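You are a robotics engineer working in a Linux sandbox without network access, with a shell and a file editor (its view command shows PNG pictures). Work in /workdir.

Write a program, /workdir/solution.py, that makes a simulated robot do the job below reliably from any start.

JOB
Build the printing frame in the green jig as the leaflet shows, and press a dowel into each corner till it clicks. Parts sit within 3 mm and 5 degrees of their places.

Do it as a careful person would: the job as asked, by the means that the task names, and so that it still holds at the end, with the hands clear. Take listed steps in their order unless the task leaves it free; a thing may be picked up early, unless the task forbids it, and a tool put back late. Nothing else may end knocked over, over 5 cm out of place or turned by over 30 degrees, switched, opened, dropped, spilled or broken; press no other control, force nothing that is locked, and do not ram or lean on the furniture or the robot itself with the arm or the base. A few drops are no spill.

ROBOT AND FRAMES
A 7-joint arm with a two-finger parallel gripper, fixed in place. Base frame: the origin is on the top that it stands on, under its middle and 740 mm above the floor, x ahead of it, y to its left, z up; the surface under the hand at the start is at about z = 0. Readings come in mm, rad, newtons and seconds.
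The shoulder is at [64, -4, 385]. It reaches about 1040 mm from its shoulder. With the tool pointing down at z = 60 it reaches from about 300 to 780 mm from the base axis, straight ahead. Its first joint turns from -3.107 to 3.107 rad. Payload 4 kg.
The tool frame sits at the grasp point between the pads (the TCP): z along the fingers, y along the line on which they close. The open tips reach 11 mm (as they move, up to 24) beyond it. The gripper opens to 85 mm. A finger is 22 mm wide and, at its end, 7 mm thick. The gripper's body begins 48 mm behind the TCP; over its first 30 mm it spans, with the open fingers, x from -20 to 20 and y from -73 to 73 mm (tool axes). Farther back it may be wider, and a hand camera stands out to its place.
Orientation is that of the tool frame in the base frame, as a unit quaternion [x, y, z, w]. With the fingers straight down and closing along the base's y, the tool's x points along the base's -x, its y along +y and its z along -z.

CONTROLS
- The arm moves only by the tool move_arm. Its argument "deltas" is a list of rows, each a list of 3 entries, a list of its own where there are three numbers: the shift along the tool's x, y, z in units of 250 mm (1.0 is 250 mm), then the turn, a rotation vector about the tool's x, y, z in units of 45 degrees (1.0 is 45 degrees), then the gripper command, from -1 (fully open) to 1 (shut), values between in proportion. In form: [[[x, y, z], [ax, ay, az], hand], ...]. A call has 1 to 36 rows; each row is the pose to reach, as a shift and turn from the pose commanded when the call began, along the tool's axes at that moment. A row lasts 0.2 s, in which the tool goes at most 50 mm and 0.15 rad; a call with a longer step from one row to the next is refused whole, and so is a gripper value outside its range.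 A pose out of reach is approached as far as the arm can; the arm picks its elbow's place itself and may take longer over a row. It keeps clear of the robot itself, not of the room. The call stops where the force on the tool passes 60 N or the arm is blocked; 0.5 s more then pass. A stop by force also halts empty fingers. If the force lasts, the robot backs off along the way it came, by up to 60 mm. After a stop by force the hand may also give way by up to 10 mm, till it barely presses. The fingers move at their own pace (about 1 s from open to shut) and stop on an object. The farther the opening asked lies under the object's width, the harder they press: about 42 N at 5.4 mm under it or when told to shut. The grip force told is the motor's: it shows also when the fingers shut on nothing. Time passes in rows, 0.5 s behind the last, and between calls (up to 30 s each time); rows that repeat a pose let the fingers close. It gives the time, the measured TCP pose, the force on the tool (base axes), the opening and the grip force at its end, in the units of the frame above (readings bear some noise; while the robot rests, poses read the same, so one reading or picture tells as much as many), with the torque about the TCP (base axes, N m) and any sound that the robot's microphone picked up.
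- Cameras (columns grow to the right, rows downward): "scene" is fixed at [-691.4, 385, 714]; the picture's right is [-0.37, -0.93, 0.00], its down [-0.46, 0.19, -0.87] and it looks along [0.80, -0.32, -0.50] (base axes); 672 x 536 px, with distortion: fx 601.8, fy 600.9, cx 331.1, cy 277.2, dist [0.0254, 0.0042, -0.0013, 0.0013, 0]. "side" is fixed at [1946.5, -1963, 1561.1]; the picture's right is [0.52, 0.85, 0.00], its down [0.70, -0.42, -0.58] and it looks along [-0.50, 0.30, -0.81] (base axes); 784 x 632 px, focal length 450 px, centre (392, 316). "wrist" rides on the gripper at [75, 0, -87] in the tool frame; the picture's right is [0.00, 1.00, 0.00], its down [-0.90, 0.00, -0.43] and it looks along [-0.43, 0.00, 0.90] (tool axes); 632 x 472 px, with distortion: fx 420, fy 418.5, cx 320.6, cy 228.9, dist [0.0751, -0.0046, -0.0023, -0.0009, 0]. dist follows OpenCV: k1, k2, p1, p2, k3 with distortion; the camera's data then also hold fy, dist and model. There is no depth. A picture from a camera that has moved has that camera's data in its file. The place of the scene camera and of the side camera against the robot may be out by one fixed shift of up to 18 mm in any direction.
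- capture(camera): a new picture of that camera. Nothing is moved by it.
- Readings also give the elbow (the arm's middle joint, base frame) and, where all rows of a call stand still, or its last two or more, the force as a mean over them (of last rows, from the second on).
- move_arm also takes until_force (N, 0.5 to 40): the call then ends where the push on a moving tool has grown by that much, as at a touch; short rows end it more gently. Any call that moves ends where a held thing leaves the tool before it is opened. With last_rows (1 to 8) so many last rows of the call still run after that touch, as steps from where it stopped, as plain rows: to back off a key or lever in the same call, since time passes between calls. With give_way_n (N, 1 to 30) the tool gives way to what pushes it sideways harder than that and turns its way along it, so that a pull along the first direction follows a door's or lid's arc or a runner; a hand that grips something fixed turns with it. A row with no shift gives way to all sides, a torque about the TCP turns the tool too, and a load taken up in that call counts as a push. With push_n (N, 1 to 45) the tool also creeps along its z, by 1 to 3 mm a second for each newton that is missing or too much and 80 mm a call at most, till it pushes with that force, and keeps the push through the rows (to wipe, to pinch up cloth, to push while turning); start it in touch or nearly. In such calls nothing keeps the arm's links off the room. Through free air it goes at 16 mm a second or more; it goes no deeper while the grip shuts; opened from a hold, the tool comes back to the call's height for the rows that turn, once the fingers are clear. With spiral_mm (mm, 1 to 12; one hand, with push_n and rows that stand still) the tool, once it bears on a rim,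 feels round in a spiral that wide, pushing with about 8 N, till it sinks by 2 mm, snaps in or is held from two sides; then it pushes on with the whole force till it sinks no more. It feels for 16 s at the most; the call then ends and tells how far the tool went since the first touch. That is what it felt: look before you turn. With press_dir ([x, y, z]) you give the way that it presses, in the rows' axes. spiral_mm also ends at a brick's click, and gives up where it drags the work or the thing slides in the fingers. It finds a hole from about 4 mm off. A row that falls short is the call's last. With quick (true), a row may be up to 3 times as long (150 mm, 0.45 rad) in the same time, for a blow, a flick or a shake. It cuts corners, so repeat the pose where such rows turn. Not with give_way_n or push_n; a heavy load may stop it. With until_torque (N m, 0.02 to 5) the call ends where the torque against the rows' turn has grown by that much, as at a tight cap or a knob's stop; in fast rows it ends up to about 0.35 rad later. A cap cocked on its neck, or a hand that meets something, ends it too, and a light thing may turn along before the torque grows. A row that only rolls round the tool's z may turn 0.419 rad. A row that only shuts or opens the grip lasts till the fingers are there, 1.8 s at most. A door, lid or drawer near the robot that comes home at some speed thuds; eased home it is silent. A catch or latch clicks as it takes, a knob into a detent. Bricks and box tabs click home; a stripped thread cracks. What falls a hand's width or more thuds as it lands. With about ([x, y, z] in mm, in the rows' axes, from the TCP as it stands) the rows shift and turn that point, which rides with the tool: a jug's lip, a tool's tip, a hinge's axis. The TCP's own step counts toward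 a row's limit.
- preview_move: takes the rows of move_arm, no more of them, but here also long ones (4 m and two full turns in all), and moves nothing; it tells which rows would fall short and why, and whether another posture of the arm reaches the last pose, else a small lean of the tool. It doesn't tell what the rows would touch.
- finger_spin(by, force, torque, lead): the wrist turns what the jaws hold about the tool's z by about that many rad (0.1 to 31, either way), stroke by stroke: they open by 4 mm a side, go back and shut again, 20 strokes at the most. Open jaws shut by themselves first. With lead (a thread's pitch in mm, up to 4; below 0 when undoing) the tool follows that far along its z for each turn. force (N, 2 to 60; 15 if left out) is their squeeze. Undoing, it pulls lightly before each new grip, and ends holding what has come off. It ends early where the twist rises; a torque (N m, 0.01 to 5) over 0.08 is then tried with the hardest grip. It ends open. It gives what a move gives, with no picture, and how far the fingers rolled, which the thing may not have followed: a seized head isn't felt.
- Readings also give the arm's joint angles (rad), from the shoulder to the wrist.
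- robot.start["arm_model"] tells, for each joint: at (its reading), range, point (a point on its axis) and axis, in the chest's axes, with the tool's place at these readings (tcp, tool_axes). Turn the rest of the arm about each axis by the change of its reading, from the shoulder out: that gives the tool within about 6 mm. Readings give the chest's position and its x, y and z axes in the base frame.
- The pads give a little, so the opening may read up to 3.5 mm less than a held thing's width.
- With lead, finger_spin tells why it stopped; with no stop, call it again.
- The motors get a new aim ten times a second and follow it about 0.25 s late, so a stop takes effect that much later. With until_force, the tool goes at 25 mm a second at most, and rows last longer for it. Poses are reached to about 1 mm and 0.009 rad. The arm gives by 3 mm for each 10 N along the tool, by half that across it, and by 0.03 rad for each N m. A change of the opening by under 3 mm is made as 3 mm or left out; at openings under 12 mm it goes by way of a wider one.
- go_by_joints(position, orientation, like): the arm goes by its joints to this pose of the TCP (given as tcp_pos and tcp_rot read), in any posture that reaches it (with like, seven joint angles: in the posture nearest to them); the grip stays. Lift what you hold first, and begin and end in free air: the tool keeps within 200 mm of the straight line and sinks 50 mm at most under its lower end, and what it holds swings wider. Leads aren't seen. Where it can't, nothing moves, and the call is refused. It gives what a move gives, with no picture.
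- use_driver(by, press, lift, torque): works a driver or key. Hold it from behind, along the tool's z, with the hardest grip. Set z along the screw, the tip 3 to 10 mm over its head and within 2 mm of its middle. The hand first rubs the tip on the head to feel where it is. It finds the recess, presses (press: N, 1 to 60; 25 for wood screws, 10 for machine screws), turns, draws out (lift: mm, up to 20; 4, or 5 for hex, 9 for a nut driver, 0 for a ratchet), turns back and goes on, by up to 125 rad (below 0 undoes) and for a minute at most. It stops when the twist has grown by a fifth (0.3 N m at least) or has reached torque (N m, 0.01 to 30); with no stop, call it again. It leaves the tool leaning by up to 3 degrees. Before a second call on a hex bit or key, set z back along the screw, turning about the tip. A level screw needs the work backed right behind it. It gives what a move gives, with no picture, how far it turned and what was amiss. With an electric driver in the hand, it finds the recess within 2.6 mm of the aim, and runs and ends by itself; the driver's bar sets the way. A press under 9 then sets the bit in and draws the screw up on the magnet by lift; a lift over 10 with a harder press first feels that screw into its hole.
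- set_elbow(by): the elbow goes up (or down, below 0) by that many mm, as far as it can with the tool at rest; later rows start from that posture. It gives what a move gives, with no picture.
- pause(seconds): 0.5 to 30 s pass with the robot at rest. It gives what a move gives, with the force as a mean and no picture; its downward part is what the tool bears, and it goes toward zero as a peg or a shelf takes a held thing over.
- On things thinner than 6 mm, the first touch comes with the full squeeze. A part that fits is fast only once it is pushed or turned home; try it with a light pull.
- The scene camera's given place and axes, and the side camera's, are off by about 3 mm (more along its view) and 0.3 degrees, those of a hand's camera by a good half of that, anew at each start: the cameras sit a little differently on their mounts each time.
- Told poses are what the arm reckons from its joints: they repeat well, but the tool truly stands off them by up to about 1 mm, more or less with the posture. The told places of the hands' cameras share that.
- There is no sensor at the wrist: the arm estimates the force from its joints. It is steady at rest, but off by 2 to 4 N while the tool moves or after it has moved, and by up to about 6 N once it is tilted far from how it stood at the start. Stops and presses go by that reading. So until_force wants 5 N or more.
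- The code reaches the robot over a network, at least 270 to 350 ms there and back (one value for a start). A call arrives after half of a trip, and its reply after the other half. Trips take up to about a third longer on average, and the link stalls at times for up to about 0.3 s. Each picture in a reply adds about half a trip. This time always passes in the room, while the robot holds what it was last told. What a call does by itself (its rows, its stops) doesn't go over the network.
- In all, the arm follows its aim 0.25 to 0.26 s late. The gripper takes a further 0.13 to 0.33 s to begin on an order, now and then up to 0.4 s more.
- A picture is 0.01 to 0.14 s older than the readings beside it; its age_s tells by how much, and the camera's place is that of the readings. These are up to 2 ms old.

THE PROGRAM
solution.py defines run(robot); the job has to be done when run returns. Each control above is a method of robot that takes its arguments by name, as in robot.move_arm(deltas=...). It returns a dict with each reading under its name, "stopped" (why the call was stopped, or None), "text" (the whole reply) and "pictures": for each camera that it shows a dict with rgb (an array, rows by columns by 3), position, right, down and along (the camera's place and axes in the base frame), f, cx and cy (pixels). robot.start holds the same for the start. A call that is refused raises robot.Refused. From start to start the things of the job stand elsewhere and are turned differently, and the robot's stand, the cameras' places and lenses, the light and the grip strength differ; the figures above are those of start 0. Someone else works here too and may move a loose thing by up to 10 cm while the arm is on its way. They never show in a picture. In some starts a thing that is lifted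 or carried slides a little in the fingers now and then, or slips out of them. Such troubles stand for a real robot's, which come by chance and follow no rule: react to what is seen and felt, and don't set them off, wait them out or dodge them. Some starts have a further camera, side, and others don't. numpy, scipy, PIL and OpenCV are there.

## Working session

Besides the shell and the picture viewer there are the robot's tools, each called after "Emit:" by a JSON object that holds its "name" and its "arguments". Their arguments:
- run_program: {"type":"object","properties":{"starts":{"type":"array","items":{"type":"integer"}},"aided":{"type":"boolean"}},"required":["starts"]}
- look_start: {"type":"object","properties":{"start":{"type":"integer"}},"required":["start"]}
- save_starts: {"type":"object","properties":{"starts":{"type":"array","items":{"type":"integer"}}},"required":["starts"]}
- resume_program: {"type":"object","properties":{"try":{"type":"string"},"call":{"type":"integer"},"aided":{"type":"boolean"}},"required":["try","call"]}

Start 0 reads:
clock: 0.0
tcp_pos: [397.6, 370.5, 333.6]
tcp_rot: [0.0, 1.0, 0.0, 0.0]
wrist_force: [0.0, 0.0, 0.0]
moment: [0.0, 0.0, 0.0]
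width: 85.1
grasp_force: 0.1
joint angles: [0.724, 0.522, -0.173, 1.407, 0.091, 1.22, 2.238]
elbow: [220.0, 134.1, 749.9]
chest position: [0.1, -0.0, 384.9]
chest axes: [[1.0, -0.0004, 0.0], [0.0004, 1.0, 0.0], [0.0, 0.0, 1.0]]
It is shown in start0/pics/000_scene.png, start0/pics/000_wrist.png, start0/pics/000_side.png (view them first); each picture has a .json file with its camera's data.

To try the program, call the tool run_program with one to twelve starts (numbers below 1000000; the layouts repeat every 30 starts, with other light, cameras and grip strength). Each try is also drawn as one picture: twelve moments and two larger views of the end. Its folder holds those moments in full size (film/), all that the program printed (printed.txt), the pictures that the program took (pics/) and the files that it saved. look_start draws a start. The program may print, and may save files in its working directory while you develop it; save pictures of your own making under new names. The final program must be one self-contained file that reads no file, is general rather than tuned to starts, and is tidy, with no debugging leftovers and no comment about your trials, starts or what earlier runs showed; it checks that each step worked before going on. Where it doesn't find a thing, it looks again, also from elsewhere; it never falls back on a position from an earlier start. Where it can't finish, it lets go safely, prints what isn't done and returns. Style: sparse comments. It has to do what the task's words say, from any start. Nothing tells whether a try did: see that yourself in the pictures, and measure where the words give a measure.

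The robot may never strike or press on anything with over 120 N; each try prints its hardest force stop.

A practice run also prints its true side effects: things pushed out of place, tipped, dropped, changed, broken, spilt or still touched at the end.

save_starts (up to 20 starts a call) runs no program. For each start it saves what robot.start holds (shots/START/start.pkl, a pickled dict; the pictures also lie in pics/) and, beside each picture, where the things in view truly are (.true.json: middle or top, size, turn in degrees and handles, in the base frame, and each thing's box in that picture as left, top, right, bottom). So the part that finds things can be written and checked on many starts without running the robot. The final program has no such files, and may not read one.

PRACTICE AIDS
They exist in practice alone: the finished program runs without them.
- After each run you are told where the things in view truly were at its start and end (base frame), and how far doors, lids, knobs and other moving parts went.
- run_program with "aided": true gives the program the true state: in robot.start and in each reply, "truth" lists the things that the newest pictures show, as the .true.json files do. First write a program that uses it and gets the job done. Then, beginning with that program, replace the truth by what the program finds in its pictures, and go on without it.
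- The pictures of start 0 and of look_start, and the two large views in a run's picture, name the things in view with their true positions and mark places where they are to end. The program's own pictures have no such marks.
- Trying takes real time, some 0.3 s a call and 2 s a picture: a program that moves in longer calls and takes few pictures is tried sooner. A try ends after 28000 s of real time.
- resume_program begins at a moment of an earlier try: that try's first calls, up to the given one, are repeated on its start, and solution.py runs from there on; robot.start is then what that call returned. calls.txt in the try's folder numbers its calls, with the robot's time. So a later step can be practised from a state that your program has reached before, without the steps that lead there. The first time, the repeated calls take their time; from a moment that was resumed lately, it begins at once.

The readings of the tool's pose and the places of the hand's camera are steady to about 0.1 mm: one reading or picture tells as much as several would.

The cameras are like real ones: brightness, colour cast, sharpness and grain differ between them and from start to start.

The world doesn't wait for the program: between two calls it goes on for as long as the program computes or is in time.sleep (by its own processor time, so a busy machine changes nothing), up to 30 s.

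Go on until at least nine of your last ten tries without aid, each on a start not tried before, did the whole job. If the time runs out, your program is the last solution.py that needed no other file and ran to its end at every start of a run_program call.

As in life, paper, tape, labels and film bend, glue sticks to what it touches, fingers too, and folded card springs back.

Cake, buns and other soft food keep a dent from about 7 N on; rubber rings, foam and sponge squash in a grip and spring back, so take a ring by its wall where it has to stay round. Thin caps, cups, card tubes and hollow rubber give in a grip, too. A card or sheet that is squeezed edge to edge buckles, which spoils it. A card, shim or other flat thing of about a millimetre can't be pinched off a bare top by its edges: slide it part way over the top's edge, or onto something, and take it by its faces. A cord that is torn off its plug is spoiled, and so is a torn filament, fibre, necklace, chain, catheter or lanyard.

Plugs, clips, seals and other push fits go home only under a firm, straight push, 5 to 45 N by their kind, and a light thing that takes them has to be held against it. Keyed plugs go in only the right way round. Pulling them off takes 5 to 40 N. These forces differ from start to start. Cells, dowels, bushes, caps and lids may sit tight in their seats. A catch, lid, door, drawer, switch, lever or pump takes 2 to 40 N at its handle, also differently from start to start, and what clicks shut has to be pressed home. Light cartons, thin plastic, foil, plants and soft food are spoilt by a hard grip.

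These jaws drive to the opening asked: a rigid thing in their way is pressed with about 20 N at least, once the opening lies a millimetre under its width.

```bash
cd /workdir; ls -laR . | head -50; cat start0/pics/*.json; nproc; free -g; python3 -c "import cv2,scipy,numpy,sys;print(cv2.__version__,scipy.__version__,numpy.__version__,sys.version)"
```

```text
.:
total 16
drwxr-xr-x  4 agent agent 4096 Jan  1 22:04 .
drwxr-xr-x 22 root  root  4096 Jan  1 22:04 ..
drwxr-xr-x  2 agent agent 4096 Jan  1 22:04 pics
drwxr-xr-x  3 agent agent 4096 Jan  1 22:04 start0

./pics:
total 8
drwxr-xr-x 2 agent agent 4096 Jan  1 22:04 .
drwxr-xr-x 4 agent agent 4096 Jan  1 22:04 ..

./start0:
total 12
drwxr-xr-x 3 agent agent 4096 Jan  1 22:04 .
drwxr-xr-x 4 agent agent 4096 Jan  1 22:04 ..
drwxr-xr-x 2 agent agent 4096 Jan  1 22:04 pics

./start0/pics:
total 1808
drwxr-xr-x 2 agent agent   4096 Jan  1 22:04 .
drwxr-xr-x 3 agent agent   4096 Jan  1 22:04 ..
-rw-r--r-- 1 agent agent    275 Jan  1  1970 000_scene.json
-rw-r--r-- 1 agent agent 559213 Jan  1  1970 000_scene.png
-rw-r--r-- 1 agent agent    197 Jan  1  1970 000_side.json
-rw-r--r-- 1 agent agent 821947 Jan  1  1970 000_side.png
-rw-r--r-- 1 agent agent    274 Jan  1  1970 000_wrist.json
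-rw-r--r-- 1 agent agent 443257 Jan  1  1970 000_wrist.png
{"position": [-691.4, 385.0, 714.0], "right": [-0.3711, -0.9286, 0.0], "down": [-0.4634, 0.1852, -0.8666], "along": [0.8047, -0.3215, -0.4991], "f": 601.8, "cx": 331.1, "cy": 277.2, "fy": 600.9, "dist": [0.0254, 0.0042, -0.0013, 0.0013, 0], "model": "radial", "age_s": 0.111}{"position": [1946.5, -1963.0, 1561.1], "right": [0.5203, 0.854, 0.0], "down": [0.6953, -0.4237, -0.5806], "along": [-0.4958, 0.3021, -0.8142], "f": 449.8, "cx": 392.0, "cy": 316.0, "age_s": 0.112}{"position": [323.8, 370.1, 420.7], "right": [0.0005, 1.0, -0.0007], "down": [0.9027, -0.0002, 0.4303], "along": [0.4303, -0.0009, -0.9027], "f": 420.0, "cx": 320.6, "cy": 228.9, "fy": 418.5, "dist": [0.0751, -0.0046, -0.0023, -0.0009, 0], "model": "radial", "age_s": 0.028}2
               total        used        free      shared  buff/cache   available
Mem:               3           0           3           0           0           3
Swap:              0           0           0
4.12.0 1.16.1 2.3.5 3.13.15 (main, Aug  5 2026, 12:25:43) [GCC 15.3.0]
```

View /workdir/start0/pics/000_scene.png

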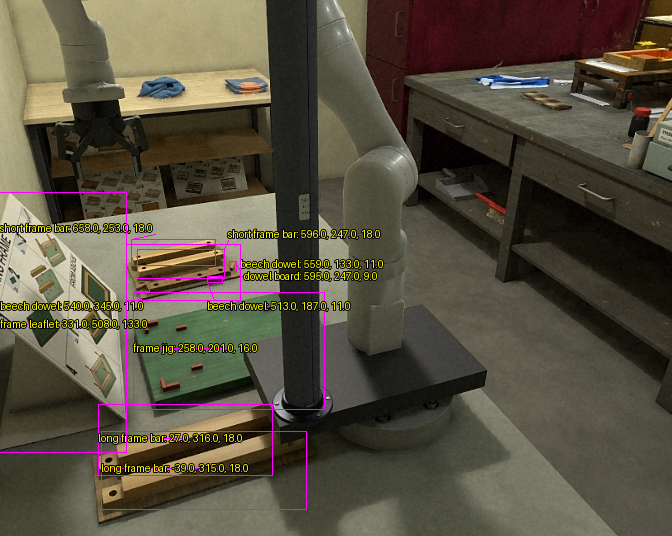

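View /workdir/start0/pics/000_wrist.png

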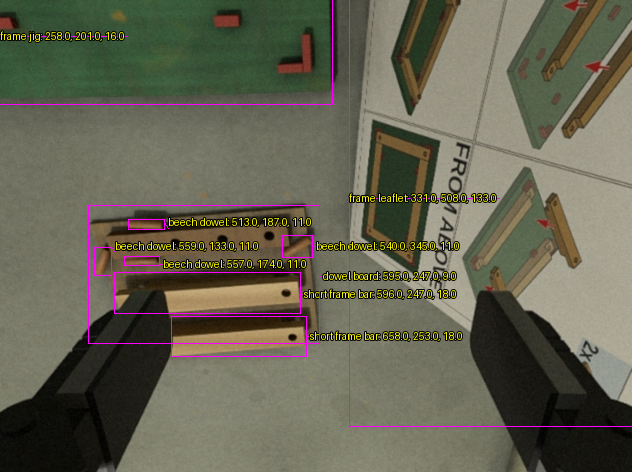

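View /workdir/start0/pics/000_side.png

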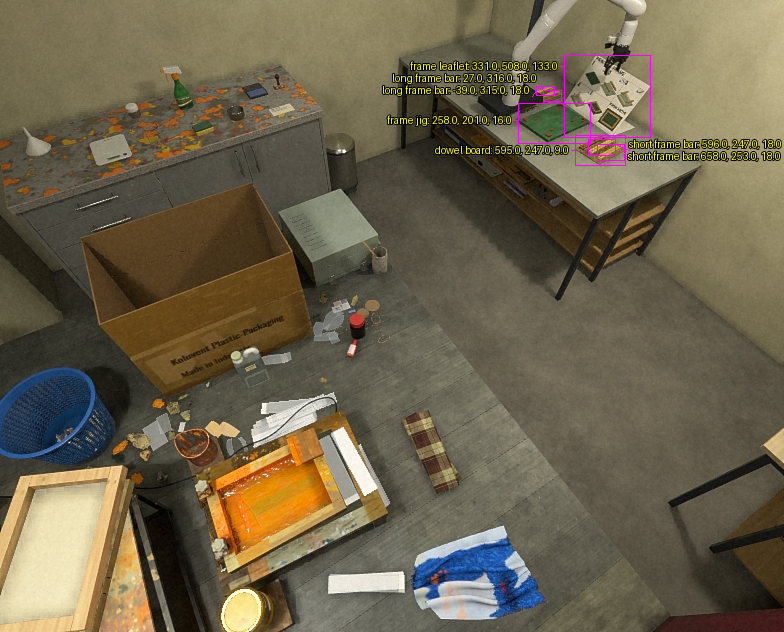

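Emit:
{"name": "save_starts", "arguments": {"starts": [0,1,2,3,4,5,6,7,8,9,10,11,12,13,14,15,16,17,18,19]}}

```text
shots/0: start.pkl, pics/000_scene.true.json, pics/000_wrist.true.json, pics/000_side.true.json
shots/1: start.pkl, pics/000_scene.true.json, pics/000_wrist.true.json, pics/000_side.true.json
shots/2: start.pkl, pics/000_scene.true.json, pics/000_wrist.true.json, pics/000_side.true.json
shots/3: start.pkl, pics/000_scene.true.json, pics/000_wrist.true.json, pics/000_side.true.json
shots/4: start.pkl, pics/000_scene.true.json, pics/000_wrist.true.json, pics/000_side.true.json
shots/5: start.pkl, pics/000_scene.true.json, pics/000_wrist.true.json, pics/000_side.true.json
shots/6: start.pkl, pics/000_scene.true.json, pics/000_wrist.true.json, pics/000_side.true.json
shots/7: start.pkl, pics/000_scene.true.json, pics/000_wrist.true.json, pics/000_side.true.json
shots/8: start.pkl, pics/000_scene.true.json, pics/000_wrist.true.json, pics/000_side.true.json
shots/9: start.pkl, pics/000_scene.true.json, pics/000_wrist.true.json, pics/000_side.true.json
shots/10: start.pkl, pics/000_scene.true.json, pics/000_wrist.true.json, pics/000_side.true.json
shots/11: start.pkl, pics/000_scene.true.json, pics/000_wrist.true.json, pics/000_side.true.json
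shots/12: start.pkl, pics/000_scene.true.json, pics/000_wrist.true.json, pics/000_side.true.json
shots/13: start.pkl, pics/000_scene.true.json, pics/000_wrist.true.json, pics/000_side.true.json
shots/14: start.pkl, pics/000_scene.true.json, pics/000_wrist.true.json, pics/000_side.true.json
shots/15: start.pkl, pics/000_scene.true.json, pics/000_wrist.true.json, pics/000_side.true.json
shots/16: start.pkl, pics/000_scene.true.json, pics/000_wrist.true.json, pics/000_side.true.json
shots/17: start.pkl, pics/000_scene.true.json, pics/000_wrist.true.json, pics/000_side.true.json
shots/18: start.pkl, pics/000_scene.true.json, pics/000_wrist.true.json, pics/000_side.true.json
shots/19: start.pkl, pics/000_scene.true.json, pics/000_wrist.true.json, pics/000_side.true.json
```

Emit:
{"name": "save_starts", "arguments": {"starts": [20,21,22,23,24,25,26,27,28,29]}}

```text
shots/20: start.pkl, pics/000_scene.true.json, pics/000_wrist.true.json, pics/000_side.true.json
shots/21: start.pkl, pics/000_scene.true.json, pics/000_wrist.true.json, pics/000_side.true.json
shots/22: start.pkl, pics/000_scene.true.json, pics/000_wrist.true.json, pics/000_side.true.json
shots/23: start.pkl, pics/000_scene.true.json, pics/000_wrist.true.json, pics/000_side.true.json
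shots/24: start.pkl, pics/000_scene.true.json, pics/000_wrist.true.json, pics/000_side.true.json
shots/25: start.pkl, pics/000_scene.true.json, pics/000_wrist.true.json, pics/000_side.true.json
shots/26: start.pkl, pics/000_scene.true.json, pics/000_wrist.true.json, pics/000_side.true.json
shots/27: start.pkl, pics/000_scene.true.json, pics/000_wrist.true.json, pics/000_side.true.json
shots/28: start.pkl, pics/000_scene.true.json, pics/000_wrist.true.json, pics/000_side.true.json
shots/29: start.pkl, pics/000_scene.true.json, pics/000_wrist.true.json, pics/000_side.true.json
```

```bash
cd /workdir; ls shots/0 shots/0/pics; cat shots/0/pics/000_scene.true.json; echo; cat shots/0/pics/000_wrist.true.json; python3 -c "
import pickle
d=pickle.load(open('shots/0/start.pkl','rb'))
for k,v in d.items():
    if k=='pictures':
        for c,p in v.items(): print(c,{a:(b if a!='rgb' else b.shape) for a,b in p.items()})
    else: print(k,':',v)
"
```

```text
shots/0:
pics
start.pkl

shots/0/pics:
000_scene.json
000_scene.png
000_scene.true.json
000_side.json
000_side.png
000_side.true.json
000_wrist.json
000_wrist.png
000_wrist.true.json
{"time_s": 0.0, "things": [{"name": "frame jig", "centre": [258.0, 201.0, 16.0], "size": [350.0, 250.0, 31.0], "yaw": -88.0, "tilt": 0, "foot_top_z": [0.0, 31.0], "box": [133, 292, 324, 409]}, {"name": "long frame bar", "centre": [-39.0, 315.0, 18.0], "size": [300.0, 28.0, 24.0], "yaw": 91.0, "tilt": 0, "foot_top_z": [6.0, 30.0], "box": [101, 431, 306, 509]}, {"name": "short frame bar", "centre": [596.0, 247.0, 18.0], "size": [200.0, 28.0, 24.0], "yaw": 95.0, "tilt": 0, "foot_top_z": [6.0, 30.0], "box": [137, 249, 224, 278]}, {"name": "long frame bar", "centre": [27.0, 316.0, 18.0], "size": [300.0, 28.0, 24.0], "yaw": 91.0, "tilt": 0, "foot_top_z":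 [6.0, 30.0], "box": [98, 404, 272, 475]}, {"name": "short frame bar", "centre": [658.0, 253.0, 18.0], "size": [200.0, 28.0, 24.0], "yaw": 95.0, "tilt": 0, "foot_top_z": [6.0, 30.0], "box": [131, 239, 215, 265]}, {"name": "beech dowel", "centre": [513.0, 187.0, 11.0], "size": [10.0, 10.0, 34.0], "yaw": 178.0, "tilt": 90, "foot_top_z": [5.0, 17.0], "box": [207, 276, 222, 282]}, {"name": "beech dowel", "centre": [540.0, 345.0, 11.0], "size": [10.0, 10.0, 34.0], "yaw": 34.0, "tilt": 90, "foot_top_z": [5.0, 17.0], "box": [135, 281, 149, 291]}, {"name": "beech dowel", "centre": [559.0, 133.0, 11.0], "size": [10.0, 10.0, 34.0], "yaw": 63.0, "tilt": 90, "foot_top_z": [5.0, 17.0], "box": [229, 261, 236, 271]}, {"name": "beech dowel", "centre": [557.0, 174.0, 11.0], "size": [10.0, 10.0, 34.0], "yaw": 1.0, "tilt": 90, "foot_top_z": [5.0, 17.0]}, {"name": "frame leaflet", "centre": [331.0, 508.0, 133.0], "size": [420.0, 193.0, 265.0], "yaw": -2.0, "tilt": 0, "foot_top_z": [0.0, 265.0], "box": [-18, 192, 126, 452]}, {"name": "dowel board", "centre": [595.0, 247.0, 9.0], "size": [180.0, 230.0, 18.0], "yaw": 5.0, "tilt": 0, "foot_top_z": [0.0, 18.0], "box": [126, 244, 240, 300]}]}
{"time_s": 0.0, "things": [{"name": "frame jig", "centre": [258.0, 201.0, 16.0], "size": [350.0, 250.0, 31.0], "yaw": -88.0, "tilt": 0, "foot_top_z": [0.0, 31.0], "box": [-25, -29, 332, 104]}, {"name": "long frame bar", "centre": [-39.0, 315.0, 18.0], "size": [300.0, 28.0, 24.0], "yaw": 91.0, "tilt": 0, "foot_top_z": [6.0, 30.0]}, {"name": "short frame bar", "centre": [596.0, 247.0, 18.0], "size": [200.0, 28.0, 24.0], "yaw": 95.0, "tilt": 0, "foot_top_z": [6.0, 30.0], "box": [114, 272, 300, 313]}, {"name": "long frame bar", "centre": [27.0, 316.0, 18.0], "size": [300.0, 28.0, 24.0], "yaw": 91.0, "tilt": 0, "foot_top_z":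 [6.0, 30.0]}, {"name": "short frame bar", "centre": [658.0, 253.0, 18.0], "size": [200.0, 28.0, 24.0], "yaw": 95.0, "tilt": 0, "foot_top_z": [6.0, 30.0], "box": [171, 316, 306, 356]}, {"name": "beech dowel", "centre": [513.0, 187.0, 11.0], "size": [10.0, 10.0, 34.0], "yaw": 178.0, "tilt": 90, "foot_top_z": [5.0, 17.0], "box": [128, 219, 164, 229]}, {"name": "beech dowel", "centre": [540.0, 345.0, 11.0], "size": [10.0, 10.0, 34.0], "yaw": 34.0, "tilt": 90, "foot_top_z": [5.0, 17.0], "box": [282, 235, 312, 257]}, {"name": "beech dowel", "centre": [559.0, 133.0, 11.0], "size": [10.0, 10.0, 34.0], "yaw": 63.0, "tilt": 90, "foot_top_z": [5.0, 17.0], "box": [94, 247, 111, 275]}, {"name": "beech dowel", "centre": [557.0, 174.0, 11.0], "size": [10.0, 10.0, 34.0], "yaw": 1.0, "tilt": 90, "foot_top_z": [5.0, 17.0], "box": [124, 256, 159, 265]}, {"name": "frame leaflet", "centre": [331.0, 508.0, 133.0], "size": [420.0, 193.0, 265.0], "yaw": -2.0, "tilt": 0, "foot_top_z": [0.0, 265.0], "box": [349, -28, 665, 426]}, {"name": "dowel board", "centre": [595.0, 247.0, 9.0], "size": [180.0, 230.0, 18.0], "yaw": 5.0, "tilt": 0, "foot_top_z": [0.0, 18.0], "box": [88, 205, 319, 343]}]}stopped : None
text : clock: 0.0
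tcp_pos: [397.6, 370.5, 333.6]
tcp_rot: [0.0, 1.0, 0.0, 0.0]
wrist_force: [0.0, 0.0, 0.0]
moment: [0.0, 0.0, 0.0]
width: 85.1
grasp_force: 0.1
joint angles: [0.724, 0.522, -0.173, 1.407, 0.091, 1.22, 2.238]
elbow: [220.0, 134.1, 749.9]
chest position: [0.1, -0.0, 384.9]
chest axes: [[1.0, -0.0004, 0.0], [0.0004, 1.0, 0.0], [0.0, 0.0, 1.0]]
clock : 0.0
tcp_pos : [397.6, 370.5, 333.6]
tcp_rot : [0.0, 1.0, 0.0, 0.0]
wrist_force : [0.0, 0.0, 0.0]
moment : [0.0, 0.0, 0.0]
width : 85.1
grasp_force : 0.1
joint angles : [0.724, 0.522, -0.173, 1.407, 0.091, 1.22, 2.238]
elbow : [220.0, 134.1, 749.9]
chest position : [0.1, -0.0, 384.9]
chest axes : [[1.0, -0.0004, 0.0], [0.0004, 1.0, 0.0], [0.0, 0.0, 1.0]]
scene {'position': array([-691.4,  385. ,  714. ]), 'right': array([-0.3711, -0.9286,  0.    ]), 'down': array([-0.4634,  0.1852, -0.8666]), 'along': array([ 0.8047, -0.3215, -0.4991]), 'f': 601.8, 'cx': 331.1, 'cy': 277.2, 'fy': 600.9, 'dist': array([ 0.0254,  0.0042, -0.0013,  0.0013,  0.    ]), 'model': 'radial', 'age_s': 0.111, 'rgb': (536, 672, 3)}
wrist {'position': array([323.8, 370.1, 420.7]), 'right': array([ 5.e-04,  1.e+00, -7.e-04]), 'down': array([ 9.027e-01, -2.000e-04,  4.303e-01]), 'along': array([ 4.303e-01, -9.000e-04, -9.027e-01]), 'f': 420.0, 'cx': 320.6, 'cy': 228.9, 'fy': 418.5, 'dist': array([ 0.0751, -0.0046, -0.0023, -0.0009,  0.    ]), 'model': 'radial', 'age_s': 0.028, 'rgb': (472, 632, 3)}
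side {'position': array([ 1946.5, -1963. ,  1561.1]), 'right': array([0.5203, 0.854 , 0.    ]), 'down': array([ 0.6953, -0.4237, -0.5806]), 'along': array([-0.4958,  0.3021, -0.8142]), 'f': 449.8, 'cx': 392.0, 'cy': 316.0, 'age_s': 0.112, 'rgb': (632, 784, 3)}
arm_model : {'at': [0.72361, 0.5215, -0.17191, 1.40708, 0.09093, 1.21981, 2.23699], 'range': [[-3.05433, 3.05433], [-2.19911, 2.19911], [-3.05433, 3.05433], [0.03491, 2.53073], [-3.05433, 3.05433], [-2.04204, 2.04204], [-3.05433, 3.05433]], 'point': [[60.0, 0.0, -128.3], [63.6, -4.0, 0.0], [146.3, 60.6, 182.4], [220.0, 134.1, 365.4], [336.2, 292.1, 294.4], [397.6, 370.4, 258.1], [397.5, 370.6, 90.7]], 'axis': [[0.0, 0.0, 1.0], [-0.6621, 0.7494, 0.0], [-0.3734, -0.3299, -0.867], [-0.7635, 0.6401, 0.0852], [-0.5807, -0.7383, 0.343], [-0.786, 0.6182, 0.0], [-0.0005, -0.0006, 1.0]], 'slides': [False, False, False, False, False, False, False], 'tcp': [397.6, 370.7, -51.4], 'tool_axes': [[-1.0, 0.0002, -0.0005], [0.0002, 1.0, 0.0006], [0.0005, 0.0006, -1.0]]}
```

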